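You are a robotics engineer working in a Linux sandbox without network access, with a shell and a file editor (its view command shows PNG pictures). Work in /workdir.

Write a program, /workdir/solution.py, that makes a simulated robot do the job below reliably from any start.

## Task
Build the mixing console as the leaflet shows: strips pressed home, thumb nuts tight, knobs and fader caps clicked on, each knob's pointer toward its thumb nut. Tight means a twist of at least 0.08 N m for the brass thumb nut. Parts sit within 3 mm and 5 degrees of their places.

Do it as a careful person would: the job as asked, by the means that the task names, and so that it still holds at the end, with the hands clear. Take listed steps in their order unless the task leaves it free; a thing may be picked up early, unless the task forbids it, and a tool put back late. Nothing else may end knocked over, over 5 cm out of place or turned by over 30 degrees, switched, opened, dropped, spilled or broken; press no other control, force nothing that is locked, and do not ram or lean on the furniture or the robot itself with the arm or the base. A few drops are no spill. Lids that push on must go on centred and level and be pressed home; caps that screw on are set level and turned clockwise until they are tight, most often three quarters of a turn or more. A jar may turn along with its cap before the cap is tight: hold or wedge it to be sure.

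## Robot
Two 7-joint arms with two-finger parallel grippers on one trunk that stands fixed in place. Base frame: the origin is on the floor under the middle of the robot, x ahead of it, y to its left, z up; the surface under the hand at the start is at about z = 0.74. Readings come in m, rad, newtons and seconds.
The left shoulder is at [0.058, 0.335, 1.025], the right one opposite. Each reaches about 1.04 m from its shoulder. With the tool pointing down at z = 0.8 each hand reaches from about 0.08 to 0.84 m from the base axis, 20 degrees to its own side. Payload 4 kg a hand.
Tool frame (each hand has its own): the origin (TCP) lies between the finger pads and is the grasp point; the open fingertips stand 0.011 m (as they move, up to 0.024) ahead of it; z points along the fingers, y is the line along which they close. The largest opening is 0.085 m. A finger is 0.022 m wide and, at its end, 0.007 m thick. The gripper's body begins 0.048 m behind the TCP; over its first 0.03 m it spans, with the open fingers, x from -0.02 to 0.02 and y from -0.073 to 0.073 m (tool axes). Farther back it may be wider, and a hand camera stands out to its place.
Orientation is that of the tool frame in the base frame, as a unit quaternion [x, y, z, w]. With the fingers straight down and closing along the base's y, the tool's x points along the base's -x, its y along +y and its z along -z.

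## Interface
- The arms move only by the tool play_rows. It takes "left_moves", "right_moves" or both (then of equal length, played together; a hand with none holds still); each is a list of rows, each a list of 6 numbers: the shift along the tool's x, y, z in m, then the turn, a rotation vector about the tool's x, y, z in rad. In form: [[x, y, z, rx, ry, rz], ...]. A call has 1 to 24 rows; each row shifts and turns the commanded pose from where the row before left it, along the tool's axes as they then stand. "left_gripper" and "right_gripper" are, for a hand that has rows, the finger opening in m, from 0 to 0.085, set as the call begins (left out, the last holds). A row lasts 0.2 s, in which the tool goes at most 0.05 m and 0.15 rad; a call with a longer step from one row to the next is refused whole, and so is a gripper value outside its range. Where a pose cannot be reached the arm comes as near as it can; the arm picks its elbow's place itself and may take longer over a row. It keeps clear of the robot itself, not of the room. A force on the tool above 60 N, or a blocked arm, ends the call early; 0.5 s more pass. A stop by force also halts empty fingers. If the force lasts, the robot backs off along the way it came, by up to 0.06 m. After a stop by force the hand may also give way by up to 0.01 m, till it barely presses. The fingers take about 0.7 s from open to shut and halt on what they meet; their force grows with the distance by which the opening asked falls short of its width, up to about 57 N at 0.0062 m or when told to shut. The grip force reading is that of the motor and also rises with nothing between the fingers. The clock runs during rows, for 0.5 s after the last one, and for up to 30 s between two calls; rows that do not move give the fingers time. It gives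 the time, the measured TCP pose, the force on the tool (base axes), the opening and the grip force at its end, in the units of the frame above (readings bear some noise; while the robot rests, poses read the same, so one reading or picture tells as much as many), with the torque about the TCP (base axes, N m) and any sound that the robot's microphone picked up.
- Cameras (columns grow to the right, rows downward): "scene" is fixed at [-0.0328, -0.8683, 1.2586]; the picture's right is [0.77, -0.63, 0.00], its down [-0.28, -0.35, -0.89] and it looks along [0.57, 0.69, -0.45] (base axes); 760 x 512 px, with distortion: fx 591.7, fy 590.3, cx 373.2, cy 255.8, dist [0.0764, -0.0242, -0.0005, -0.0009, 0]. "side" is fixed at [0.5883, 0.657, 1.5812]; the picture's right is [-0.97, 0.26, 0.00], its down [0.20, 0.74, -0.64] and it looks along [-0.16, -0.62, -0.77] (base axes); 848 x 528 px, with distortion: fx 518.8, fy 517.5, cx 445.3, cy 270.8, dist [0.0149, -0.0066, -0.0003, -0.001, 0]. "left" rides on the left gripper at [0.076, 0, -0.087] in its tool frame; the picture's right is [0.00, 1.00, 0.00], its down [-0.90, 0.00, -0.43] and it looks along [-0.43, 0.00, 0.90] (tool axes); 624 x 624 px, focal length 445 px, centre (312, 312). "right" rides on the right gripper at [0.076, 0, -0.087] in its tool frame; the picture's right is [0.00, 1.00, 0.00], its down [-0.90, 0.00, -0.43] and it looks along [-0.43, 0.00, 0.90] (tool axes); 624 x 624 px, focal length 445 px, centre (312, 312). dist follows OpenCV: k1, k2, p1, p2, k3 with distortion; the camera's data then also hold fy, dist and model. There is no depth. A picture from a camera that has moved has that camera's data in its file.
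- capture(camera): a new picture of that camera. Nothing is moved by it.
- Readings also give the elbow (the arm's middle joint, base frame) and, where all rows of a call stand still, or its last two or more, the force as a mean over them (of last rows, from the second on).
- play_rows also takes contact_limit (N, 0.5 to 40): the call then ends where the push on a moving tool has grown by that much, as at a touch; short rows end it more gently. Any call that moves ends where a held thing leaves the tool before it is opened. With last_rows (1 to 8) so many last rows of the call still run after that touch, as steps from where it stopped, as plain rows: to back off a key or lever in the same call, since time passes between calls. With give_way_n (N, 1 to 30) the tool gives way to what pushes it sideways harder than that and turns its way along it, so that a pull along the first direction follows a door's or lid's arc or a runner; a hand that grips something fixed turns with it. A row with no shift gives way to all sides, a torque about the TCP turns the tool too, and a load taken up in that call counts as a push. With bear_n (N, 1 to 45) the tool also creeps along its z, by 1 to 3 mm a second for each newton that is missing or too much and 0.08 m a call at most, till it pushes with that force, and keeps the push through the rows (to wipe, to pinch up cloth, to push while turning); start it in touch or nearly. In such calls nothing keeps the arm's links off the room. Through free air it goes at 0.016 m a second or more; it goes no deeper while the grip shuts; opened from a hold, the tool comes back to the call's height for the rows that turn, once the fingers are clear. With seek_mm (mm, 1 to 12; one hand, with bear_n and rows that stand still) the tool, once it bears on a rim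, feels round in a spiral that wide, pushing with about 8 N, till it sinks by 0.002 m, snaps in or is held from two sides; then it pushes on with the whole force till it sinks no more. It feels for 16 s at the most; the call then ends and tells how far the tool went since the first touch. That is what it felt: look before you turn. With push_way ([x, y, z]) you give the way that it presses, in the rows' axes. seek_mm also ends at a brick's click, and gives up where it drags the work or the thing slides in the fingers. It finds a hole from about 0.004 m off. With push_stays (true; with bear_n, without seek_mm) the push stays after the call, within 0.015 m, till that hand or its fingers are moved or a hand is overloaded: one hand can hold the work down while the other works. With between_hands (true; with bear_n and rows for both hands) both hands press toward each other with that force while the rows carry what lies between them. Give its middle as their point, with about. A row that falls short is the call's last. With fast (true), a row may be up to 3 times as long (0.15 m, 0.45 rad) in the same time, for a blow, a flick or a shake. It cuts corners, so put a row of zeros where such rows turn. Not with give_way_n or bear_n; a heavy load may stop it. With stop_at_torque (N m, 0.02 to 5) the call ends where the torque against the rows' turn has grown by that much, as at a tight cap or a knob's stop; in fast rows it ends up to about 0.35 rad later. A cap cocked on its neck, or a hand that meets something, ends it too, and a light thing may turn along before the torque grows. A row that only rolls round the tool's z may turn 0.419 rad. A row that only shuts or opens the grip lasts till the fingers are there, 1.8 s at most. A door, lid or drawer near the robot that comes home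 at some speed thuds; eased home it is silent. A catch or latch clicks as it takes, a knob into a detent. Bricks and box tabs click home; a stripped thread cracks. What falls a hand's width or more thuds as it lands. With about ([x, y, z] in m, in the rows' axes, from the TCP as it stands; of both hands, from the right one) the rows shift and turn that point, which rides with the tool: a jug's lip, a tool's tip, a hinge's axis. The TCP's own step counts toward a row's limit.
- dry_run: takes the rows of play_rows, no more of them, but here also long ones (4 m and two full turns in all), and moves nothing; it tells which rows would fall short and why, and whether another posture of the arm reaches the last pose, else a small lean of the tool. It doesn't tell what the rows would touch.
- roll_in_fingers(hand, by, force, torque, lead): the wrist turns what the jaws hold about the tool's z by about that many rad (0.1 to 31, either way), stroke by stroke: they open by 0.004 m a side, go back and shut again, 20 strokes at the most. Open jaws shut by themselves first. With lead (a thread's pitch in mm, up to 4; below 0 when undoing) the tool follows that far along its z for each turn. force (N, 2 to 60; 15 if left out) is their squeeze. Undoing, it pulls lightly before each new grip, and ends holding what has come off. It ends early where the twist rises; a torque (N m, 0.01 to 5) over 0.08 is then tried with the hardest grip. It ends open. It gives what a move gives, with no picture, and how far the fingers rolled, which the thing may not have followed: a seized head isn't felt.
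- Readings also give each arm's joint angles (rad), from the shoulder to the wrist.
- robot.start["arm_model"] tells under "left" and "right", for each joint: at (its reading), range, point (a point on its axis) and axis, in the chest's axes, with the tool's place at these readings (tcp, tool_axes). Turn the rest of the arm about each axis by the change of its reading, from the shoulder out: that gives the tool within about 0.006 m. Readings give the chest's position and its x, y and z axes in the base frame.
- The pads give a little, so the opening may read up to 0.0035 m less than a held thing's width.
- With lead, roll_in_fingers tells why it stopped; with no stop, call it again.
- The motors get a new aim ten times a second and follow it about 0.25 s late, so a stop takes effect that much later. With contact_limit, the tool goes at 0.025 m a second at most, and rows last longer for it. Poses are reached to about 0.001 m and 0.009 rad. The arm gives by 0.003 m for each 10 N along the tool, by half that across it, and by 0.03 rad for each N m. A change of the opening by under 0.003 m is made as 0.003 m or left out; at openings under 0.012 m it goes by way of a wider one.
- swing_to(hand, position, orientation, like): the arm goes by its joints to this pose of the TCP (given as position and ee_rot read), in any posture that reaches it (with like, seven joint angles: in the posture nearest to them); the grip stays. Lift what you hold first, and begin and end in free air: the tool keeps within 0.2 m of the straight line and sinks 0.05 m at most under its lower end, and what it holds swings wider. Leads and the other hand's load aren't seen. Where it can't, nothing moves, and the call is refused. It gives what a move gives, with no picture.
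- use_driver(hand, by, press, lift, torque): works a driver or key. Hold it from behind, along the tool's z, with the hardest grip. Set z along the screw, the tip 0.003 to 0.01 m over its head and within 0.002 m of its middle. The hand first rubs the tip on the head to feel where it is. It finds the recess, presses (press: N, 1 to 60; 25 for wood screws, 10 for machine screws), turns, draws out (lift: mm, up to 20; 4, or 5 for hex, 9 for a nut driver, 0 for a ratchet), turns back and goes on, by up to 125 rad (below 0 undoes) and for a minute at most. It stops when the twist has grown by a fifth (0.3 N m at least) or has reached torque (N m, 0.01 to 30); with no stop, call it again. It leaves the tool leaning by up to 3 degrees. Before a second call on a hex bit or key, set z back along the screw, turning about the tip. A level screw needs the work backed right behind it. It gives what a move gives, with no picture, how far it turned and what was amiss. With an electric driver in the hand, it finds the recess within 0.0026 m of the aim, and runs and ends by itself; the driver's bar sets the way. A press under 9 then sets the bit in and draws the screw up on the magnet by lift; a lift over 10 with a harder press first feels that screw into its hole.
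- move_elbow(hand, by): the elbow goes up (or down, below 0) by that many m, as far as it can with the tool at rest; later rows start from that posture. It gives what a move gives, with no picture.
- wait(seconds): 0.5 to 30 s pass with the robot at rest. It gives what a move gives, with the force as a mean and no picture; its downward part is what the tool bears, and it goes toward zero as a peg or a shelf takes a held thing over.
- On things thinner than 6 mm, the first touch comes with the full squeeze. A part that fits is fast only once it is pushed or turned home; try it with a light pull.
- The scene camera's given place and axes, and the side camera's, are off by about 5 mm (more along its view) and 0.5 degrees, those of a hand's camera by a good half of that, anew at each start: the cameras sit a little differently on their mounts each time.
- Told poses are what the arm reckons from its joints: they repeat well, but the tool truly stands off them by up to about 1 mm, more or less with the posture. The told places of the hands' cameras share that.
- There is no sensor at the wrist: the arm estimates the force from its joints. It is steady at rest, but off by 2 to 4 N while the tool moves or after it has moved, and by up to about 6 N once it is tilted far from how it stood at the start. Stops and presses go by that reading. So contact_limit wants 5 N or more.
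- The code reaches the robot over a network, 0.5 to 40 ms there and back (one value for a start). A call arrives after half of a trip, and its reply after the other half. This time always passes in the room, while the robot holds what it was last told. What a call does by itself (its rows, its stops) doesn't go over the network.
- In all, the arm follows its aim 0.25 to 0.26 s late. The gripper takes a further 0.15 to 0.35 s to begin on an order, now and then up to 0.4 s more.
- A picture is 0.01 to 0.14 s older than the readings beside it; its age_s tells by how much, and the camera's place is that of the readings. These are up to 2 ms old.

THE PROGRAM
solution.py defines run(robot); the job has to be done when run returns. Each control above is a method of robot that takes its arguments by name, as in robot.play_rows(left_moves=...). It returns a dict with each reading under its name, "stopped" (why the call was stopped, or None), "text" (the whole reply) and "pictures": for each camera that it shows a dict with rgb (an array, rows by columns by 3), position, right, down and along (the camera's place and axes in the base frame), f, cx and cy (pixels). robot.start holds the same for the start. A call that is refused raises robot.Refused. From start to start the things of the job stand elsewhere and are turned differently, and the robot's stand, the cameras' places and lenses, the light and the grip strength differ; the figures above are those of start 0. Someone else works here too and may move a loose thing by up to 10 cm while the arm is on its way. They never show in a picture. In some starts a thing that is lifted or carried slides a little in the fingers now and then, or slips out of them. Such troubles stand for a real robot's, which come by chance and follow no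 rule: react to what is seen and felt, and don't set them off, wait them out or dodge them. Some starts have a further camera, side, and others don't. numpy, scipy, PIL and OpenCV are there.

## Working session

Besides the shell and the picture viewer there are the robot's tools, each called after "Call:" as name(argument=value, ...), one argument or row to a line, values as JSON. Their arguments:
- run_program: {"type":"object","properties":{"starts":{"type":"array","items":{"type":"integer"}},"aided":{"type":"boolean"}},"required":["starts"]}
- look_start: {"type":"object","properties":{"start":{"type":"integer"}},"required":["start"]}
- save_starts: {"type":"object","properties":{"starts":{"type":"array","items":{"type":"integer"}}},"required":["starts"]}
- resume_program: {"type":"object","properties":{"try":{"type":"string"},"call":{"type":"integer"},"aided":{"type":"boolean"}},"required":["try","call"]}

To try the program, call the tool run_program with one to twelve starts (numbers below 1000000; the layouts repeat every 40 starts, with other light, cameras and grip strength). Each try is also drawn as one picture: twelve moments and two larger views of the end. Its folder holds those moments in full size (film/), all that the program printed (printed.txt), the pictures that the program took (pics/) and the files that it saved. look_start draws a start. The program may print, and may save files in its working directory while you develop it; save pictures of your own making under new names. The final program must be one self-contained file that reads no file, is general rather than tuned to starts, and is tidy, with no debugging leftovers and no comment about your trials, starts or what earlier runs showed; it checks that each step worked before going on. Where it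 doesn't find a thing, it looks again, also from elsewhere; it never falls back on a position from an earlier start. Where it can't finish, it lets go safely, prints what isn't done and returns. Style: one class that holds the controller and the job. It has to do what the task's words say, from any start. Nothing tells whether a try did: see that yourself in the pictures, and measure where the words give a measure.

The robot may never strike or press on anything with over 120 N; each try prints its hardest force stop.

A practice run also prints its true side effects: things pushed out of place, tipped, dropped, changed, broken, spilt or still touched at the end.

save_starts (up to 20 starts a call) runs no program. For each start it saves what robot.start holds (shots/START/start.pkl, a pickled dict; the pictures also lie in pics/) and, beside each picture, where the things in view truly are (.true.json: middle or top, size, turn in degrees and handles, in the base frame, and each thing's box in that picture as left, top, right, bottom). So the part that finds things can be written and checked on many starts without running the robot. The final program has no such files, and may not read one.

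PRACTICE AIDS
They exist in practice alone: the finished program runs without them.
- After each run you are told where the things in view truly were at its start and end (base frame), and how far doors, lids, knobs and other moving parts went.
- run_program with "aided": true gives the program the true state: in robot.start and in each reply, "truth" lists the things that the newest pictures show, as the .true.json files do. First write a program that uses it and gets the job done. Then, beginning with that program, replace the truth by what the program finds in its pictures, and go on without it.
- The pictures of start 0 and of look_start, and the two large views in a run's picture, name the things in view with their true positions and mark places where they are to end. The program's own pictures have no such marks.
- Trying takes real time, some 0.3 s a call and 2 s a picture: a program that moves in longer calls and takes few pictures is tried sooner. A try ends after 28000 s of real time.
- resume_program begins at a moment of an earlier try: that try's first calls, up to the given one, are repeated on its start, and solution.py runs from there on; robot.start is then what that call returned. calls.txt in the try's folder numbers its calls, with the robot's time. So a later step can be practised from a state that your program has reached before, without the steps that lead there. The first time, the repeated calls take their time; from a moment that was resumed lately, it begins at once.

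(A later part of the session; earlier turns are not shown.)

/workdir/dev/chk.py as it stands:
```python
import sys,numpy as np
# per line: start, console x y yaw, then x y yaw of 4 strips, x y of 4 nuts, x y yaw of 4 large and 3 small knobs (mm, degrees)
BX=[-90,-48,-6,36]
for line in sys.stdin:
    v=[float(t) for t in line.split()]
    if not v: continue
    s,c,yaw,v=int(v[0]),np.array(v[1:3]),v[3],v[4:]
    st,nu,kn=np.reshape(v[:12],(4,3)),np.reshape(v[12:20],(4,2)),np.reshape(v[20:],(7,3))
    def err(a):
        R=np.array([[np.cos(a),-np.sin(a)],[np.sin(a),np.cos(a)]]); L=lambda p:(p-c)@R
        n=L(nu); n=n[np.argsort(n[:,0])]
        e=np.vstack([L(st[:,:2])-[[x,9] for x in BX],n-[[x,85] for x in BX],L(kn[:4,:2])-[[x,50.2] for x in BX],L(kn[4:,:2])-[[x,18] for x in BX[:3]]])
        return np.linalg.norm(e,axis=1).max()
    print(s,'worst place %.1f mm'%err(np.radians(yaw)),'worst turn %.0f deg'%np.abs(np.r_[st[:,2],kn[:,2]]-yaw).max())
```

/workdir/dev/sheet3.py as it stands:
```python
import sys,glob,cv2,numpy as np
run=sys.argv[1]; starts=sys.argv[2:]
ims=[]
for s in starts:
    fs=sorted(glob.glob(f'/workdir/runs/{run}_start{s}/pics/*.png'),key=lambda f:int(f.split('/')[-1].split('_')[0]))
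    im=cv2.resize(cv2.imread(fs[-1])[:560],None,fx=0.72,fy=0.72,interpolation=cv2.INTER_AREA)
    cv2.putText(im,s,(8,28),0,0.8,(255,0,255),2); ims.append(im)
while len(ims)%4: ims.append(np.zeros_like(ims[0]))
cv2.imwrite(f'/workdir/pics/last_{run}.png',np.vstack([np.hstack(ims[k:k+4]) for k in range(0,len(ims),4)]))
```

Call:
run_program(
  starts=[6001,6043,6086,6129,6171,6214,6257,6300,6343,6392,6436,6478],
)

```text
start 6001: the program ran to its end; ended at 1644 s after 687 calls; force stops 0; side effects: none; picture: runs/043_start6001/film.png
truly, at the start (base frame, m): console frame middle [0.608, -0.031, 0.772], turned -1.0 degrees; red channel strip middle [0.633, -0.235, 0.772], turned -91.0 degrees; yellow channel strip middle [0.689, 0.117, 0.772], turned -87.0 degrees; green channel strip middle [0.61, 0.23, 0.76], turned -86.0 degrees; blue channel strip middle [0.479, -0.349, 0.76], turned 108.0 degrees; brass thumb nut middle [0.841, -0.261, 0.747], turned -128.0 degrees; brass thumb nut middle [0.638, -0.353, 0.747], turned -69.0 degrees; brass thumb nut middle [0.702, 0.367, 0.747], turned -139.0 degrees; brass thumb nut middle [0.77, 0.234, 0.747], turned -174.0 degrees; large red knob middle [0.811, 0.435, 0.749], turned -153.0 degrees; large yellow knob middle [0.693, -0.178, 0.749], turned -151.0 degrees; large green knob middle [0.853, -0.392, 0.749], turned 16.0 degrees; large blue knob middle [0.553, 0.125, 0.749], turned 4.0 degrees; small red knob middle [0.38, 0.13, 0.749], turned -19.0 degrees; small yellow knob middle [0.763, -0.224, 0.749], turned 1.0 degrees; small green knob middle [0.698, -0.291, 0.749], turned 85.0 degrees
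truly, at the end (base frame, m): console frame middle [0.608, -0.031, 0.772], turned -1.0 degrees; red channel strip middle [0.518, -0.021, 0.783], turned -1.0 degrees; yellow channel strip middle [0.56, -0.022, 0.783], turned -1.0 degrees; green channel strip middle [0.602, -0.022, 0.783], turned -1.0 degrees; blue channel strip middle [0.644, -0.023, 0.783], turned -1.0 degrees; brass thumb nut middle [0.519, 0.055, 0.801], turned -129.0 degrees; brass thumb nut middle [0.645, 0.053, 0.801], turned -66.0 degrees; brass thumb nut middle [0.603, 0.054, 0.801], turned -139.0 degrees; brass thumb nut middle [0.561, 0.054, 0.801], turned -171.0 degrees; large red knob middle [0.518, 0.02, 0.804], turned -1.0 degrees; large yellow knob middle [0.56, 0.019, 0.804], turned -1.0 degrees; large green knob middle [0.602, 0.019, 0.804], turned 0.0 degrees; large blue knob middle [0.644, 0.018, 0.804], turned -1.0 degrees; small red knob middle [0.518, -0.012, 0.804], turned -1.0 degrees; small yellow knob middle [0.56, -0.013, 0.804], turned 0.0 degrees; small green knob middle [0.602, -0.013, 0.804], turned -1.0 degrees
The console is built.

start 6043: the program ran to its end; ended at 1669 s after 668 calls; force stops 0; side effects: none; picture: runs/043_start6043/film.png
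truly, at the start (base frame, m): console frame middle [0.516, 0.023, 0.772], turned -177.0 degrees; red channel strip middle [0.573, -0.324, 0.76], turned 70.0 degrees; yellow channel strip middle [0.688, 0.18, 0.772], turned -90.0 degrees; green channel strip middle [0.613, 0.29, 0.76], turned 73.0 degrees; blue channel strip middle [0.626, -0.16, 0.772], turned -88.0 degrees; brass thumb nut middle [0.712, -0.328, 0.747], turned -61.0 degrees; brass thumb nut middle [0.475, -0.522, 0.747], turned 62.0 degrees; brass thumb nut middle [0.599, 0.413, 0.747], turned 106.0 degrees; brass thumb nut middle [0.413, 0.368, 0.747], turned 61.0 degrees; large red knob middle [0.627, 0.468, 0.749], turned 164.0 degrees; large yellow knob middle [0.475, -0.445, 0.749], turned -84.0 degrees; large green knob middle [0.422, -0.237, 0.749], turned 11.0 degrees; large blue knob middle [0.68, 0.386, 0.749], turned 136.0 degrees; small red knob middle [0.448, 0.297, 0.749], turned -177.0 degrees; small yellow knob middle [0.586, -0.419, 0.749], turned 165.0 degrees; small green knob middle [0.557, -0.228, 0.749], turned -177.0 degrees
truly, at the end (base frame, m): console frame middle [0.516, 0.023, 0.772], turned -177.0 degrees; red channel strip middle [0.606, 0.02, 0.783], turned -177.0 degrees; yellow channel strip middle [0.565, 0.018, 0.783], turned -176.0 degrees; green channel strip middle [0.523, 0.015, 0.783], turned -177.0 degrees; blue channel strip middle [0.481, 0.013, 0.783], turned -177.0 degrees; brass thumb nut middle [0.569, -0.058, 0.801], turned 122.0 degrees; brass thumb nut middle [0.485, -0.063, 0.801], turned -47.0 degrees; brass thumb nut middle [0.527, -0.061, 0.801], turned -67.0 degrees; brass thumb nut middle [0.611, -0.056, 0.801], turned -112.0 degrees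; large red knob middle [0.609, -0.021, 0.804], turned -177.0 degrees; large yellow knob middle [0.567, -0.023, 0.804], turned -177.0 degrees; large green knob middle [0.525, -0.026, 0.804], turned -176.0 degrees; large blue knob middle [0.483, -0.028, 0.804], turned -177.0 degrees; small red knob middle [0.607, 0.011, 0.804], turned -177.0 degrees; small yellow knob middle [0.565, 0.009, 0.804], turned -175.0 degrees; small green knob middle [0.523, 0.006, 0.804], turned -175.0 degrees
green strip: the strip has slipped
green strip: the strip has slipped
thumb nut of the blue strip: the nut has slipped
the console is not where it was
green cap: the hands cannot get at it
the console is not where it was
The console is built.

start 6086: the program ran to its end; ended at 1578 s after 641 calls; force stops 0; side effects: none; picture: runs/043_start6086/film.png
truly, at the start (base frame, m): console frame middle [0.416, 0.028, 0.772], turned -1.0 degrees; red channel strip middle [0.536, -0.234, 0.772], turned -84.0 degrees; yellow channel strip middle [0.483, 0.183, 0.772], turned -82.0 degrees; green channel strip middle [0.5, 0.295, 0.772], turned -106.0 degrees; blue channel strip middle [0.516, -0.15, 0.772], turned -84.0 degrees; brass thumb nut middle [0.444, -0.424, 0.747], turned 113.0 degrees; brass thumb nut middle [0.323, -0.34, 0.747], turned -44.0 degrees; brass thumb nut middle [0.311, 0.413, 0.747], turned -38.0 degrees; brass thumb nut middle [0.594, 0.388, 0.747], turned -37.0 degrees; large red knob middle [0.409, 0.379, 0.749], turned -69.0 degrees; large yellow knob middle [0.726, -0.412, 0.749], turned 82.0 degrees; large green knob middle [0.507, -0.335, 0.749], turned 2.0 degrees; large blue knob middle [0.665, 0.381, 0.749], turned 103.0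 degrees; small red knob middle [0.558, 0.467, 0.749], turned -32.0 degrees; small yellow knob middle [0.353, -0.295, 0.749], turned -38.0 degrees; small green knob middle [0.639, -0.361, 0.749], turned 99.0 degrees
truly, at the end (base frame, m): console frame middle [0.416, 0.028, 0.772], turned -1.0 degrees; red channel strip middle [0.326, 0.038, 0.783], turned -1.0 degrees; yellow channel strip middle [0.368, 0.037, 0.783], turned -1.0 degrees; green channel strip middle [0.41, 0.036, 0.783], turned 0.0 degrees; blue channel strip middle [0.452, 0.036, 0.783], turned -1.0 degrees; brass thumb nut middle [0.453, 0.112, 0.801], turned 110.0 degrees; brass thumb nut middle [0.327, 0.114, 0.801], turned -43.0 degrees; brass thumb nut middle [0.369, 0.113, 0.801], turned -34.0 degrees; brass thumb nut middle [0.411, 0.112, 0.801], turned -37.0 degrees; large red knob middle [0.327, 0.079, 0.804], turned -1.0 degrees; large yellow knob middle [0.369, 0.078, 0.804], turned -1.0 degrees; large green knob middle [0.41, 0.077, 0.804], turned -1.0 degrees; large blue knob middle [0.453, 0.077, 0.804], turned 0.0 degrees; small red knob middle [0.326, 0.047, 0.804], turned -1.0 degrees; small yellow knob middle [0.368, 0.046, 0.804], turned 0.0 degrees; small green knob middle [0.41, 0.045, 0.804], turned -1.0 degrees
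thumb nut of the blue strip: the nut has slipped
The console is built.

start 6129: the program ran to its end; ended at 1551 s after 609 calls; force stops 0; side effects: none; picture: runs/043_start6129/film.png
truly, at the start (base frame, m): console frame middle [0.542, 0.071, 0.772], turned -90.0 degrees; red channel strip middle [0.572, -0.216, 0.772], turned -95.0 degrees; yellow channel strip middle [0.558, 0.246, 0.772], turned -87.0 degrees; green channel strip middle [0.564, 0.312, 0.772], turned -88.0 degrees; blue channel strip middle [0.605, -0.125, 0.772], turned -83.0 degrees; brass thumb nut middle [0.718, -0.276, 0.747], turned -34.0 degrees; brass thumb nut middle [0.358, -0.218, 0.747], turned 9.0 degrees; brass thumb nut middle [0.695, 0.342, 0.747], turned 131.0 degrees; brass thumb nut middle [0.698, 0.496, 0.747], turned -176.0 degrees; large red knob middle [0.475, 0.39, 0.749], turned -120.0 degrees; large yellow knob middle [0.748, -0.388, 0.749], turned -80.0 degrees; large green knob middle [0.429, -0.472, 0.749], turned 84.0 degrees; large blue knob middle [0.639, 0.478, 0.749], turned 110.0 degrees; small red knob middle [0.558, 0.369, 0.749], turned 35.0 degrees; small yellow knob middle [0.593, -0.392, 0.749], turned 154.0 degrees; small green knob middle [0.682, 0.046, 0.749], turned -87.0 degrees
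truly, at the end (base frame, m): console frame middle [0.542, 0.071, 0.772], turned -90.0 degrees; red channel strip middle [0.55, 0.161, 0.783], turned -90.0 degrees; yellow channel strip middle [0.55, 0.119, 0.783], turned -90.0 degrees; green channel strip middle [0.551, 0.077, 0.783], turned -90.0 degrees; blue channel strip middle [0.551, 0.035, 0.783], turned -90.0 degrees; brass thumb nut middle [0.627, 0.036, 0.801], turned -122.0 degrees; brass thumb nut middle [0.626, 0.162, 0.801], turned -80.0 degrees; brass thumb nut middle [0.626, 0.12, 0.801], turned 42.0 degrees; brass thumb nut middle [0.627, 0.078, 0.801], turned 97.0 degrees; large red knob middle [0.591, 0.161, 0.804], turned -91.0 degrees; large yellow knob middle [0.591, 0.119, 0.804], turned -90.0 degrees; large green knob middle [0.592, 0.077, 0.804], turned -89.0 degrees; large blue knob middle [0.592, 0.035, 0.804], turned -89.0 degrees; small red knob middle [0.559, 0.161, 0.804], turned -89.0 degrees; small yellow knob middle [0.559, 0.119, 0.804], turned -89.0 degrees; small green knob middle [0.56, 0.077, 0.804], turned -90.0 degrees
green cap: the cap has slipped
The console is built.

start 6171: the program ran to its end; ended at 1620 s after 714 calls; force stops 0; side effects: none; picture: runs/043_start6171/film.png
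truly, at the start (base frame, m): console frame middle [0.533, 0.055, 0.772], turned 89.0 degrees; red channel strip middle [0.61, -0.183, 0.772], turned -92.0 degrees; yellow channel strip middle [0.687, 0.232, 0.76], turned 90.0 degrees; green channel strip middle [0.625, 0.342, 0.772], turned -95.0 degrees; blue channel strip middle [0.626, -0.116, 0.772], turned -91.0 degrees; brass thumb nut middle [0.699, -0.021, 0.747], turned 6.0 degrees; brass thumb nut middle [0.739, -0.259, 0.747], turned -102.0 degrees; brass thumb nut middle [0.68, 0.512, 0.747], turned 61.0 degrees; brass thumb nut middle [0.424, 0.329, 0.747], turned -144.0 degrees; large red knob middle [0.747, 0.525, 0.749], turned 80.0 degrees; large yellow knob middle [0.666, -0.237, 0.749], turned -72.0 degrees; large green knob middle [0.463, -0.418, 0.749], turned 104.0 degrees; large blue knob middle [0.623, 0.444, 0.749], turned -76.0 degrees; small red knob middle [0.573, 0.437, 0.749], turned -160.0 degrees; small yellow knob middle [0.738, -0.323, 0.749], turned -17.0 degrees; small green knob middle [0.555, -0.436, 0.749], turned 82.0 degrees
truly, at the end (base frame, m): console frame middle [0.532, 0.055, 0.772], turned 89.0 degrees; red channel strip middle [0.522, -0.035, 0.783], turned 88.0 degrees; yellow channel strip middle [0.523, 0.007, 0.783], turned 89.0 degrees; green channel strip middle [0.524, 0.049, 0.783], turned 88.0 degrees; blue channel strip middle [0.525, 0.091, 0.783], turned 88.0 degrees; brass thumb nut middle [0.446, -0.033, 0.801], turned 95.0 degrees; brass thumb nut middle [0.448, 0.051, 0.801], turned -13.0 degrees; brass thumb nut middle [0.449, 0.093, 0.801], turned 153.0 degrees; brass thumb nut middle [0.447, 0.009, 0.801], turned -56.0 degrees; large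 red knob middle [0.481, -0.034, 0.804], turned 88.0 degrees; large yellow knob middle [0.482, 0.008, 0.804], turned 89.0 degrees; large green knob middle [0.483, 0.051, 0.804], turned 89.0 degrees; large blue knob middle [0.484, 0.093, 0.804], turned 88.0 degrees; small red knob middle [0.513, -0.034, 0.804], turned 88.0 degrees; small yellow knob middle [0.514, 0.007, 0.804], turned 89.0 degrees; small green knob middle [0.515, 0.05, 0.804], turned 88.0 degrees
The console is built.

start 6214: the program ran to its end; ended at 1670 s after 665 calls; force stops 0; side effects: none; picture: runs/043_start6214/film.png
truly, at the start (base frame, m): console frame middle [0.686, 0.01, 0.772], turned 3.0 degrees; red channel strip middle [0.724, -0.243, 0.772], turned -90.0 degrees; yellow channel strip middle [0.625, 0.176, 0.772], turned -79.0 degrees; green channel strip middle [0.739, 0.262, 0.772], turned -93.0 degrees; blue channel strip middle [0.673, -0.163, 0.76], turned -83.0 degrees; brass thumb nut middle [0.514, -0.291, 0.747], turned -103.0 degrees; brass thumb nut middle [0.856, -0.286, 0.747], turned -172.0 degrees; brass thumb nut middle [0.575, 0.444, 0.747], turned -34.0 degrees; brass thumb nut middle [0.802, 0.181, 0.747], turned -48.0 degrees; large red knob middle [0.748, 0.423, 0.749], turned -24.0 degrees; large yellow knob middle [0.714, -0.458, 0.749], turned -85.0 degrees; large green knob middle [0.55, -0.359, 0.749], turned -43.0 degrees; large blue knob middle [0.487, 0.219, 0.749], turned -168.0 degrees; small red knob middle [0.476, 0.284, 0.749], turned -167.0 degrees; small yellow knob middle [0.808, -0.358, 0.749], turned 141.0 degrees; small green knob middle [0.788, -0.414, 0.749], turned 179.0 degrees
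truly, at the end (base frame, m): console frame middle [0.646, -0.003, 0.772], turned -3.0 degrees; red channel strip middle [0.557, 0.01, 0.783], turned -3.0 degrees; yellow channel strip middle [0.599, 0.008, 0.783], turned -3.0 degrees; green channel strip middle [0.641, 0.006, 0.783], turned -3.0 degrees; blue channel strip middle [0.683, 0.004, 0.783], turned -3.0 degrees; brass thumb nut middle [0.644, 0.082, 0.801], turned -109.0 degrees; brass thumb nut middle [0.686, 0.08, 0.801], turned 97.0 degrees; brass thumb nut middle [0.602, 0.084, 0.801], turned -37.0 degrees; brass thumb nut middle [0.561, 0.086, 0.801], turned -43.0 degrees; large red knob middle [0.559, 0.051, 0.804], turned -2.0 degrees; large yellow knob middle [0.601, 0.049, 0.804], turned -3.0 degrees; large green knob middle [0.643, 0.047, 0.804], turned -3.0 degrees; large blue knob middle [0.685, 0.045, 0.804], turned -3.0 degrees; small red knob middle [0.557, 0.019, 0.804], turned -3.0 degrees; small yellow knob middle [0.599, 0.017, 0.804], turned -4.0 degrees; small green knob middle [0.641, 0.015, 0.804], turned -5.0 degrees
The console is built.

start 6257: the program ran to its end; ended at 1506 s after 591 calls; force stops 0; side effects: none; picture: runs/043_start6257/film.png
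truly, at the start (base frame, m): console frame middle [0.513, 0.11, 0.772], turned 8.0 degrees; red channel strip middle [0.65, -0.132, 0.772], turned -94.0 degrees; yellow channel strip middle [0.637, 0.296, 0.772], turned -91.0 degrees; green channel strip middle [0.615, 0.373, 0.772], turned -93.0 degrees; blue channel strip middle [0.7, -0.05, 0.772], turned -90.0 degrees; brass thumb nut middle [0.736, 0.133, 0.747], turned -40.0 degrees; brass thumb nut middle [0.623, -0.218, 0.747], turned 115.0 degrees; brass thumb nut middle [0.414, 0.47, 0.747], turned -23.0 degrees; brass thumb nut middle [0.498, 0.261, 0.747], turned 144.0 degrees; large red knob middle [0.71, 0.22, 0.749], turned -173.0 degrees; large yellow knob middle [0.517, -0.218, 0.749], turned 13.0 degrees; large green knob middle [0.554, -0.278, 0.749], turned -180.0 degrees; large blue knob middle [0.715, 0.482, 0.749], turned 40.0 degrees; small red knob middle [0.632, 0.566, 0.749], turned 174.0 degrees; small yellow knob middle [0.691, -0.336, 0.749], turned -179.0 degrees; small green knob middle [0.598, -0.354, 0.749], turned 133.0 degrees
truly, at the end (base frame, m): console frame middle [0.513, 0.11, 0.772], turned 8.0 degrees; red channel strip middle [0.422, 0.106, 0.783], turned 8.0 degrees; yellow channel strip middle [0.464, 0.112, 0.783], turned 8.0 degrees; green channel strip middle [0.505, 0.118, 0.783], turned 8.0 degrees; blue channel strip middle [0.547, 0.124, 0.783], turned 8.0 degrees; brass thumb nut middle [0.495, 0.193, 0.801], turned -18.0 degrees; brass thumb nut middle [0.536, 0.199, 0.801], turned 126.0 degrees; brass thumb nut middle [0.453, 0.187, 0.801], turned -12.0 degrees; brass thumb nut middle [0.412, 0.181, 0.801], turned 154.0 degrees; large red knob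 middle [0.416, 0.147, 0.804], turned 9.0 degrees; large yellow knob middle [0.458, 0.153, 0.804], turned 8.0 degrees; large green knob middle [0.5, 0.158, 0.804], turned 8.0 degrees; large blue knob middle [0.541, 0.164, 0.804], turned 8.0 degrees; small red knob middle [0.421, 0.115, 0.804], turned 7.0 degrees; small yellow knob middle [0.463, 0.121, 0.804], turned 7.0 degrees; small green knob middle [0.504, 0.127, 0.804], turned 7.0 degrees
green large knob: the large knob has slipped
The console is built.

start 6300: the program ran to its end; ended at 1762 s after 741 calls; force stops 0; side effects: none; picture: runs/043_start6300/film.png
truly, at the start (base frame, m): console frame middle [0.633, -0.034, 0.772], turned -88.0 degrees; red channel strip middle [0.677, -0.345, 0.76], turned -88.0 degrees; yellow channel strip middle [0.674, 0.152, 0.772], turned -103.0 degrees; green channel strip middle [0.916, 0.211, 0.76], turned 142.0 degrees; blue channel strip middle [0.632, -0.231, 0.76], turned 89.0 degrees; brass thumb nut middle [0.499, -0.169, 0.747], turned -86.0 degrees; brass thumb nut middle [0.936, -0.387, 0.747], turned 38.0 degrees; brass thumb nut middle [0.559, 0.483, 0.747], turned -129.0 degrees; brass thumb nut middle [0.805, 0.459, 0.747], turned -104.0 degrees; large red knob middle [0.773, 0.393, 0.749], turned -151.0 degrees; large yellow knob middle [0.576, -0.583, 0.749], turned 138.0 degrees; large green knob middle [0.477, -0.359, 0.749], turned 30.0 degrees; large blue knob middle [0.465, 0.183, 0.749], turned 108.0 degrees; small red knob middle [0.515, 0.294, 0.749], turned -115.0 degrees; small yellow knob middle [0.844, -0.385, 0.749], turned 94.0 degrees; small green knob middle [0.601, -0.486, 0.749], turned 60.0 degrees
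truly, at the end (base frame, m): console frame middle [0.596, -0.03, 0.772], turned -89.0 degrees; red channel strip middle [0.604, 0.06, 0.783], turned -90.0 degrees; yellow channel strip middle [0.604, 0.019, 0.783], turned -89.0 degrees; green channel strip middle [0.605, -0.024, 0.783], turned -90.0 degrees; blue channel strip middle [0.605, -0.065, 0.783], turned -89.0 degrees; brass thumb nut middle [0.68, 0.062, 0.801], turned -174.0 degrees; brass thumb nut middle [0.681, -0.064, 0.801], turned -50.0 degrees; brass thumb nut middle [0.681, -0.022, 0.801], turned 143.0 degrees; brass thumb nut middle [0.68, 0.02, 0.801], turned 164.0 degrees; large red knob middle [0.645, 0.061, 0.804], turned -90.0 degrees; large yellow knob middle [0.645, 0.019, 0.804], turned -89.0 degrees; large green knob middle [0.646, -0.023, 0.804], turned -89.0 degrees; large blue knob middle [0.646, -0.065, 0.804], turned -89.0 degrees; small red knob middle [0.613, 0.06, 0.804], turned -89.0 degrees; small yellow knob middle [0.613, 0.019, 0.804], turned -88.0 degrees; small green knob middle [0.614, -0.023, 0.804], turned -90.0 degrees
The console is built.

start 6343: the program ran to its end; ended at 1672 s after 671 calls; force stops 0; side effects: none; picture: runs/043_start6343/film.png
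truly, at the start (base frame, m): console frame middle [0.655, -0.086, 0.772], turned -93.0 degrees; red channel strip middle [0.62, -0.349, 0.772], turned -91.0 degrees; yellow channel strip middle [0.603, 0.106, 0.772], turned -91.0 degrees; green channel strip middle [0.632, 0.22, 0.76], turned -93.0 degrees; blue channel strip middle [0.624, -0.284, 0.772], turned -93.0 degrees; brass thumb nut middle [0.681, -0.558, 0.747], turned 165.0 degrees; brass thumb nut middle [0.646, -0.611, 0.747], turned -54.0 degrees; brass thumb nut middle [0.387, 0.152, 0.747], turned -131.0 degrees; brass thumb nut middle [0.84, 0.221, 0.747], turned 117.0 degrees; large red knob middle [0.467, 0.079, 0.749], turned 120.0 degrees; large yellow knob middle [0.72, -0.511, 0.749], turned 46.0 degrees; large green knob middle [0.578, -0.423, 0.749], turned -155.0 degrees; large blue knob middle [0.689, 0.319, 0.749], turned 118.0 degrees; small red knob middle [0.519, 0.35, 0.749], turned -52.0 degrees; small yellow knob middle [0.62, -0.514, 0.749], turned -104.0 degrees; small green knob middle [0.464, -0.252, 0.749], turned -171.0 degrees
truly, at the end (base frame, m): console frame middle [0.618, -0.098, 0.772], turned -78.0 degrees; red channel strip middle [0.608, -0.008, 0.783], turned -78.0 degrees; yellow channel strip middle [0.617, -0.049, 0.783], turned -78.0 degrees; green channel strip middle [0.625, -0.09, 0.783], turned -78.0 degrees; blue channel strip middle [0.634, -0.131, 0.783], turned -78.0 degrees; brass thumb nut middle [0.7, -0.075, 0.801], turned 89.0 degrees; brass thumb nut middle [0.708, -0.116, 0.801], turned -132.0 degrees; brass thumb nut middle [0.683, 0.008, 0.801], turned 153.0 degrees; brass thumb nut middle [0.691, -0.034, 0.801], turned 42.0 degrees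; large red knob middle [0.648, 0.0, 0.804], turned -77.0 degrees; large yellow knob middle [0.657, -0.04, 0.804], turned -78.0 degrees; large green knob middle [0.665, -0.082, 0.804], turned -79.0 degrees; large blue knob middle [0.674, -0.122, 0.804], turned -77.0 degrees; small red knob middle [0.617, -0.006, 0.804], turned -78.0 degrees; small yellow knob middle [0.625, -0.047, 0.804], turned -78.0 degrees; small green knob middle [0.634, -0.088, 0.804], turned -79.0 degrees
blue strip: the strip has slipped
blue cap: the cap has slipped
The console is built.

start 6392: the program ran to its end; ended at 1552 s after 634 calls; force stops 0; side effects: none; picture: runs/043_start6392/film.png
truly, at the start (base frame, m): console frame middle [0.464, 0.086, 0.772], turned 1.0 degrees; red channel strip middle [0.479, -0.176, 0.76], turned 118.0 degrees; yellow channel strip middle [0.635, 0.299, 0.772], turned -80.0 degrees; green channel strip middle [0.655, 0.109, 0.76], turned -180.0 degrees; blue channel strip middle [0.587, -0.068, 0.772], turned -92.0 degrees; brass thumb nut middle [0.349, -0.212, 0.747], turned 179.0 degrees; brass thumb nut middle [0.417, -0.283, 0.747], turned 101.0 degrees; brass thumb nut middle [0.667, 0.38, 0.747], turned 115.0 degrees; brass thumb nut middle [0.441, 0.499, 0.747], turned 10.0 degrees; large red knob middle [0.748, 0.37, 0.749], turned 135.0 degrees; large yellow knob middle [0.383, -0.073, 0.749], turned 118.0 degrees; large green knob middle [0.616, -0.255, 0.749], turned -176.0 degrees; large blue knob middle [0.715, 0.109, 0.749], turned -115.0 degrees; small red knob middle [0.721, 0.201, 0.749], turned 63.0 degrees; small yellow knob middle [0.736, -0.376, 0.749], turned -156.0 degrees; small green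 knob middle [0.641, -0.307, 0.749], turned 74.0 degrees
truly, at the end (base frame, m): console frame middle [0.464, 0.086, 0.772], turned 1.0 degrees; red channel strip middle [0.374, 0.092, 0.783], turned 1.0 degrees; yellow channel strip middle [0.416, 0.093, 0.783], turned 2.0 degrees; green channel strip middle [0.458, 0.094, 0.783], turned 1.0 degrees; blue channel strip middle [0.5, 0.095, 0.783], turned 2.0 degrees; brass thumb nut middle [0.372, 0.168, 0.801], turned -177.0 degrees; brass thumb nut middle [0.498, 0.171, 0.801], turned 105.0 degrees; brass thumb nut middle [0.456, 0.17, 0.801], turned 117.0 degrees; brass thumb nut middle [0.414, 0.169, 0.801], turned 11.0 degrees; large red knob middle [0.373, 0.133, 0.804], turned 1.0 degrees; large yellow knob middle [0.415, 0.134, 0.804], turned 2.0 degrees; large green knob middle [0.457, 0.135, 0.804], turned 1.0 degrees; large blue knob middle [0.499, 0.136, 0.804], turned 1.0 degrees; small red knob middle [0.374, 0.101, 0.804], turned 0.0 degrees; small yellow knob middle [0.416, 0.102, 0.804], turned 0.0 degrees; small green knob middle [0.458, 0.103, 0.804], turned 2.0 degrees
The console is built.

start 6436: the program ran to its end; ended at 1757 s after 745 calls; force stops 0; side effects: none; picture: runs/043_start6436/film.png
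truly, at the start (base frame, m): console frame middle [0.594, 0.104, 0.772], turned -87.0 degrees; red channel strip middle [0.459, -0.297, 0.76], turned 82.0 degrees; yellow channel strip middle [0.599, 0.287, 0.772], turned -93.0 degrees; green channel strip middle [0.525, 0.396, 0.772], turned -67.0 degrees; blue channel strip middle [0.57, -0.096, 0.772], turned -110.0 degrees; brass thumb nut middle [0.76, -0.005, 0.747], turned 92.0 degrees; brass thumb nut middle [0.605, -0.349, 0.747], turned -154.0 degrees; brass thumb nut middle [0.391, 0.242, 0.747], turned -143.0 degrees; brass thumb nut middle [0.544, 0.49, 0.747], turned 13.0 degrees; large red knob middle [0.608, 0.589, 0.749], turned 151.0 degrees; large yellow knob middle [0.451, -0.204, 0.749], turned 11.0 degrees; large green knob middle [0.681, -0.297, 0.749], turned -167.0 degrees; large blue knob middle [0.74, 0.307, 0.749], turned -69.0 degrees; small red knob middle [0.57, 0.589, 0.749], turned 3.0 degrees; small yellow knob middle [0.703, -0.344, 0.749], turned 158.0 degrees; small green knob middle [0.806, -0.293, 0.749], turned -122.0 degrees
truly, at the end (base frame, m): console frame middle [0.594, 0.104, 0.772], turned -87.0 degrees; red channel strip middle [0.598, 0.194, 0.783], turned -88.0 degrees; yellow channel strip middle [0.6, 0.153, 0.783], turned -87.0 degrees; green channel strip middle [0.602, 0.111, 0.783], turned -87.0 degrees; blue channel strip middle [0.604, 0.069, 0.783], turned -87.0 degrees; brass thumb nut middle [0.674, 0.198, 0.801], turned 5.0 degrees; brass thumb nut middle [0.68, 0.073, 0.801], turned 125.0 degrees; brass thumb nut middle [0.676, 0.157, 0.801], turned 126.0 degrees; brass thumb nut middle [0.678, 0.115, 0.801], turned -72.0 degrees; large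 red knob middle [0.639, 0.196, 0.804], turned -88.0 degrees; large yellow knob middle [0.641, 0.155, 0.804], turned -88.0 degrees; large green knob middle [0.643, 0.113, 0.804], turned -87.0 degrees; large blue knob middle [0.645, 0.071, 0.804], turned -87.0 degrees; small red knob middle [0.607, 0.195, 0.804], turned -87.0 degrees; small yellow knob middle [0.609, 0.153, 0.804], turned -88.0 degrees; small green knob middle [0.611, 0.111, 0.804], turned -87.0 degrees
red strip: the strip has slipped
green cap: the cap has slipped
The console is built.

start 6478: the program ran to its end; ended at 1742 s after 714 calls; force stops 0; side effects: none; picture: runs/043_start6478/film.png
truly, at the start (base frame, m): console frame middle [0.534, -0.086, 0.772], turned -90.0 degrees; red channel strip middle [0.603, -0.324, 0.76], turned 91.0 degrees; yellow channel strip middle [0.594, 0.09, 0.772], turned -87.0 degrees; green channel strip middle [0.58, 0.203, 0.772], turned -94.0 degrees; blue channel strip middle [0.553, -0.258, 0.772], turned -95.0 degrees; brass thumb nut middle [0.796, -0.449, 0.747], turned 88.0 degrees; brass thumb nut middle [0.531, -0.443, 0.747], turned 57.0 degrees; brass thumb nut middle [0.462, 0.451, 0.747], turned 17.0 degrees; brass thumb nut middle [0.564, 0.259, 0.747], turned 149.0 degrees; large red knob middle [0.396, 0.402, 0.749], turned -85.0 degrees; large yellow knob middle [0.612, -0.4, 0.749], turned -138.0 degrees; large green knob middle [0.759, -0.419, 0.749], turned 3.0 degrees; large blue knob middle [0.488, 0.3, 0.749], turned 93.0 degrees; small red knob middle [0.362, 0.028, 0.749], turned 175.0 degrees; small yellow knob middle [0.673, -0.146, 0.749], turned -6.0 degrees; small green knob middle [0.541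, -0.55, 0.749], turned 79.0 degrees
truly, at the end (base frame, m): console frame middle [0.534, -0.086, 0.772], turned -90.0 degrees; red channel strip middle [0.543, 0.004, 0.783], turned -90.0 degrees; yellow channel strip middle [0.543, -0.038, 0.783], turned -90.0 degrees; green channel strip middle [0.542, -0.08, 0.783], turned -90.0 degrees; blue channel strip middle [0.542, -0.122, 0.783], turned -90.0 degrees; brass thumb nut middle [0.618, -0.081, 0.801], turned 4.0 degrees; brass thumb nut middle [0.619, 0.003, 0.801], turned -25.0 degrees; brass thumb nut middle [0.618, -0.123, 0.801], turned -73.0 degrees; brass thumb nut middle [0.619, -0.039, 0.801], turned 61.0 degrees; large red knob middle [0.584, 0.004, 0.804], turned -90.0 degrees; large yellow knob middle [0.584, -0.038, 0.804], turned -90.0 degrees; large green knob middle [0.583, -0.08, 0.804], turned -90.0 degrees; large blue knob middle [0.583, -0.122, 0.804], turned -90.0 degrees; small red knob middle [0.552, 0.004, 0.804], turned -90.0 degrees; small yellow knob middle [0.552, -0.038, 0.804], turned -90.0 degrees; small green knob middle [0.551, -0.08, 0.804], turned -89.0 degrees
thumb nut of the green strip: the nut has slipped
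red small knob: the small knob has slipped
The console is built.
```

```bash
cd /workdir; python3 dev/chk.py <<'E'
6001 608 -31 -1  518 -21 -1 560 -22 -1 602 -22 -1 644 -23 -1  519 55 645 53 603 54 561 54  518 20 -1 560 19 -1 602 19 0 644 18 -1 518 -12 -1 560 -13 0 602 -13 -1
6043 516 23 -177  606 20 -177 565 18 -176 523 15 -177 481 13 -177  569 -58 485 -63 527 -61 611 -56  609 -21 -177 567 -23 -177 525 -26 -176 483 -28 -177 607 11 -177 565 9 -175 523 6 -175
6086 416 28 -1  326 38 -1 368 37 -1 410 36 0 452 36 -1  453 112 327 114 369 113 411 112  327 79 -1 369 78 -1 410 77 -1 453 77 0 326 47 -1 368 46 0 410 45 -1
6129 542 71 -90  550 161 -90 550 119 -90 551 77 -90 551 35 -90  627 36 626 162 626 120 627 78  591 161 -91 591 119 -90 592 77 -89 592 35 -89 559 161 -89 559 119 -89 560 77 -90
6171 532 55 89  522 -35 88 523 7 89 524 49 88 525 91 88  446 -33 448 51 449 93 447 9  481 -34 88 482 8 89 483 51 89 484 93 88 513 -34 88 514 7 89 515 50 88
6214 646 -3 -3  557 10 -3 599 8 -3 641 6 -3 683 4 -3  644 82 686 80 602 84 561 86  559 51 -2 601 49 -3 643 47 -3 685 45 -3 557 19 -3 599 17 -4 641 15 -5
6257 513 110 8  422 106 8 464 112 8 505 118 8 547 124 8  495 193 536 199 453 187 412 181  416 147 9 458 153 8 500 158 8 541 164 8 421 115 7 463 121 7 504 127 7
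6300 596 -30 -89  604 60 -90 604 19 -89 605 -24 -90 605 -65 -89  680 62 681 -64 681 -22 680 20  645 61 -90 645 19 -89 646 -23 -89 646 -65 -89 613 60 -89 613 19 -88 614 -23 -90
6343 618 -98 -78  608 -8 -78 617 -49 -78 625 -90 -78 634 -131 -78  700 -75 708 -116 683 8 691 -34  648 0 -77 657 -40 -78 665 -82 -79 674 -122 -77 617 -6 -78 625 -47 -78 634 -88 -79
6392 464 86 1  374 92 1 416 93 2 458 94 1 500 95 2  372 168 498 171 456 170 414 169  373 133 1 415 134 2 457 135 1 499 136 1 374 101 0 416 102 0 458 103 2
6436 594 104 -87  598 194 -88 600 153 -87 602 111 -87 604 69 -87  674 198 680 73 676 157 678 115  639 196 -88 641 155 -88 643 113 -87 645 71 -87 607 195 -87 609 153 -88 611 111 -87
6478 534 -86 -90  543 4 -90 543 -38 -90 542 -80 -90 542 -122 -90  618 -81 619 3 618 -123 619 -39  584 4 -90 584 -38 -90 583 -80 -90 583 -122 -90 552 4 -90 552 -38 -90 551 -80 -89
E
python3 dev/sheet3.py 043 6001 6043 6086 6129 6171 6214 6257 6300 6343 6392 6436 6478; cat dev/sheet2.py; cat dev/pick.py
```

```text
6001 worst place 1.4 mm worst turn 1 deg
6043 worst place 1.7 mm worst turn 2 deg
6086 worst place 1.6 mm worst turn 1 deg
6129 worst place 1.4 mm worst turn 1 deg
6171 worst place 1.9 mm worst turn 1 deg
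6214 worst place 0.9 mm worst turn 2 deg
6257 worst place 1.0 mm worst turn 1 deg
6300 worst place 1.0 mm worst turn 1 deg
6343 worst place 1.0 mm worst turn 1 deg
6392 worst place 1.6 mm worst turn 1 deg
6436 worst place 1.1 mm worst turn 1 deg
6478 worst place 1.4 mm worst turn 1 deg
import sys,glob,cv2,json,numpy as np
run=sys.argv[1]; starts=sys.argv[2:]
ims=[]
for s in starts:
    fs=sorted(glob.glob(f'/workdir/runs/{run}_start{s}/pics/*.png'),key=lambda f:int(f.split('/')[-1].split('_')[0]))
    best=None
    # the latest close-up in which red lies near the middle, over the console
    for f in fs[::-1][:22]:
        im=cv2.imread(f).astype(int); c=im[270:380,270:450]
        red=((c[...,2]>1.8*c[...,1])&(c[...,2]>1.8*c[...,0])).mean()
        if red>0.1: best=f; break
    im=np.ascontiguousarray(cv2.imread(best or fs[-1])[100:470,80:550])
    cv2.putText(im,s+' '+(best or '').split('/')[-1][:3],(8,28),0,0.8,(255,0,255),2); ims.append(np.ascontiguousarray(im))
cv2.imwrite(f'/workdir/pics/red_{run}.png',np.vstack([np.hstack(ims[k:k+4]) for k in range(0,len(ims),4)]))
import sys,glob,cv2,numpy as np
run=sys.argv[1]; fs=sorted(glob.glob(f'/workdir/runs/{run}/pics/*.png'),key=lambda f:int(f.split('/')[-1].split('_')[0]))
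lo,hi=int(sys.argv[2]),int(sys.argv[3]); sc=float(sys.argv[4]) if len(sys.argv)>4 else 0.5; cols=int(sys.argv[5]) if len(sys.argv)>5 else 5
ims=[]
for f in fs[lo:hi]:
    im=cv2.resize(cv2.imread(f),(int(624*sc),)*2,interpolation=cv2.INTER_AREA); cv2.putText(im,f.split('/')[-1][:5],(4,18),0,0.6,(255,0,255),2); ims.append(im)
while len(ims)%cols: ims.append(np.zeros_like(ims[0]))
cv2.imwrite(f'/workdir/pics/p_{run}.png',np.vstack([np.hstack(ims[k:k+cols]) for k in range(0,len(ims),cols)]))
print(len(fs))
```

View /workdir/pics/last_043.png

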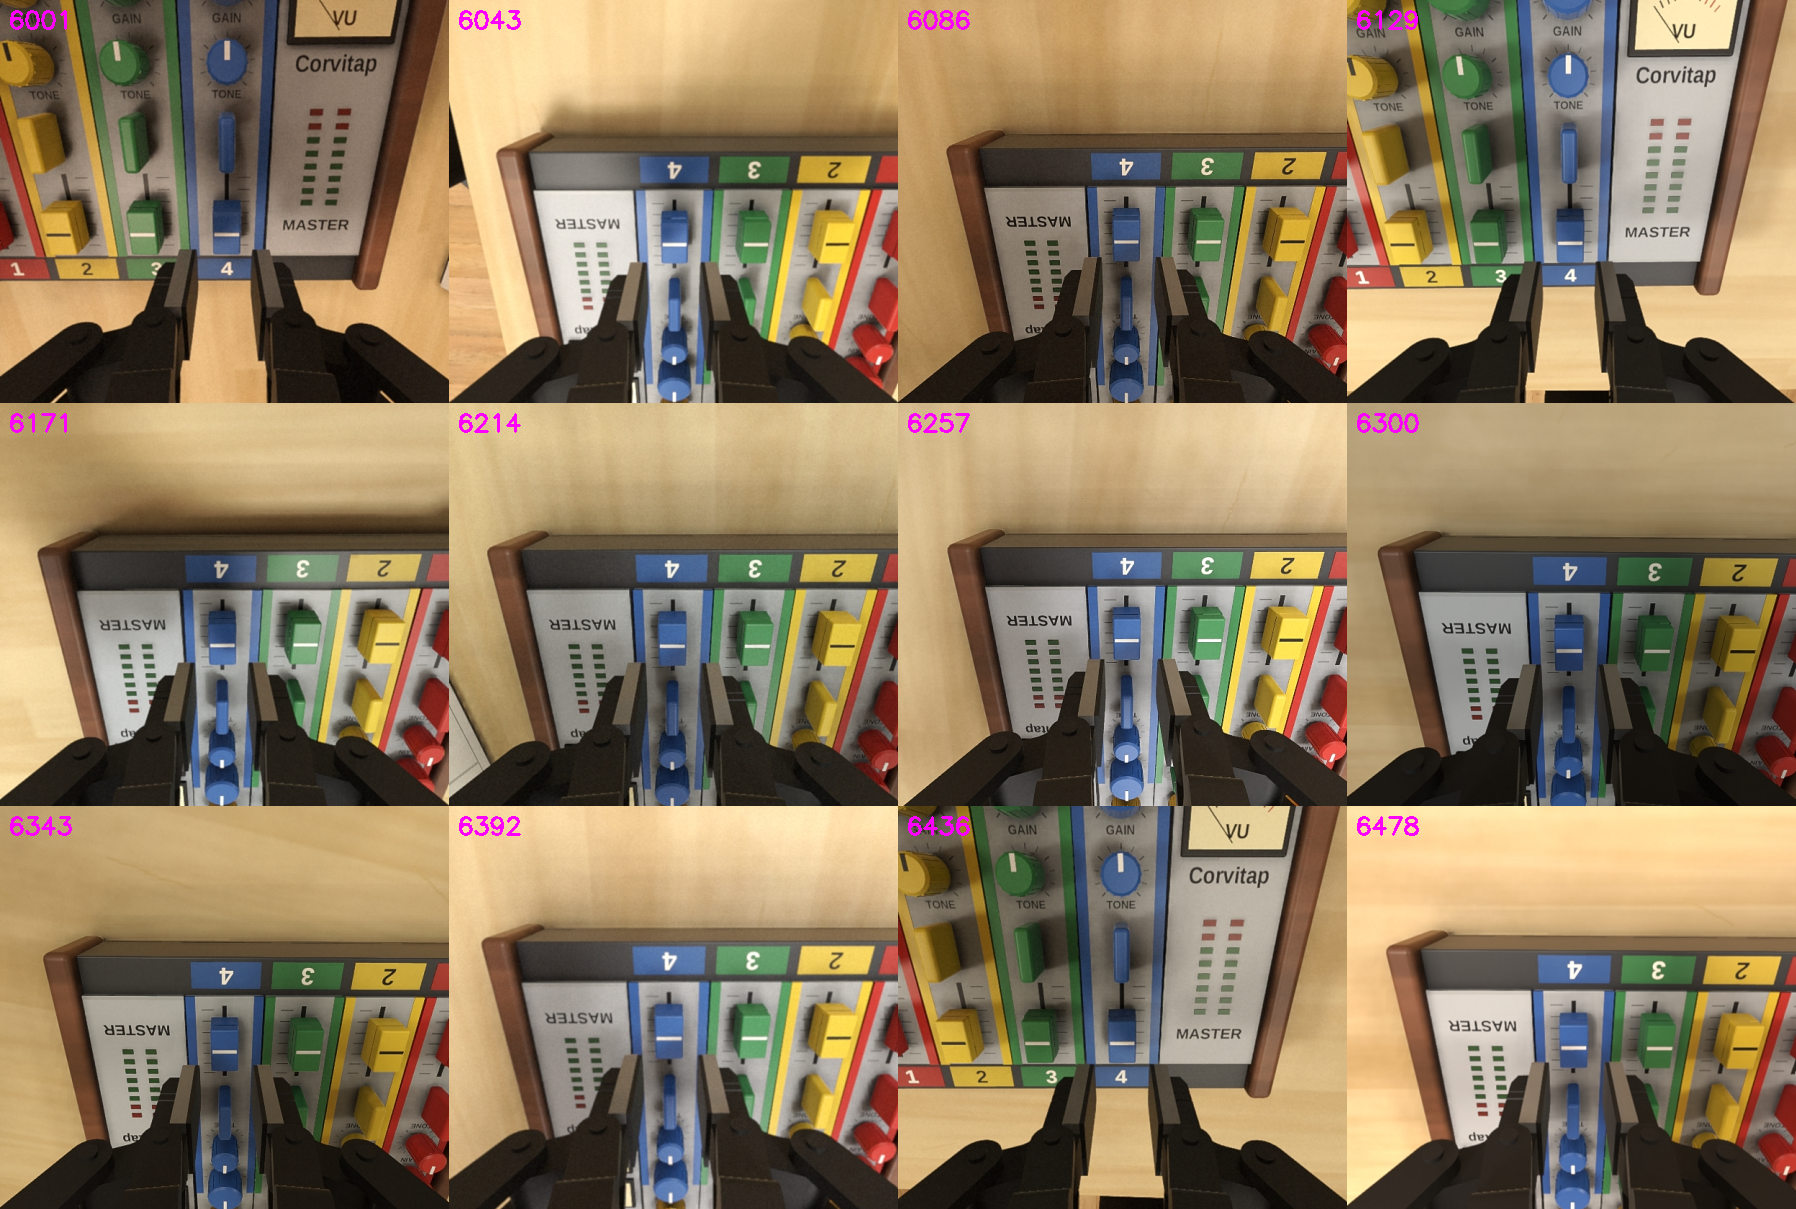

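```bash
cd /workdir; python3 dev/sheet2.py 043 6001 6043 6086 6129 6171 6214 6257 6300 6343 6392 6436 6478; python3 dev/pick.py 043_start6043 0 1; grep -n "left the tool\|heard" runs/043_start6043/calls.txt | head; head -5 runs/043_start6043/calls.txt | cut -c1-200
```

```text
104
1 0.1 s capture
2 1.8 s play_rows
3 1.8 s capture
4 3.8 s play_rows
5 3.8 s capture
```

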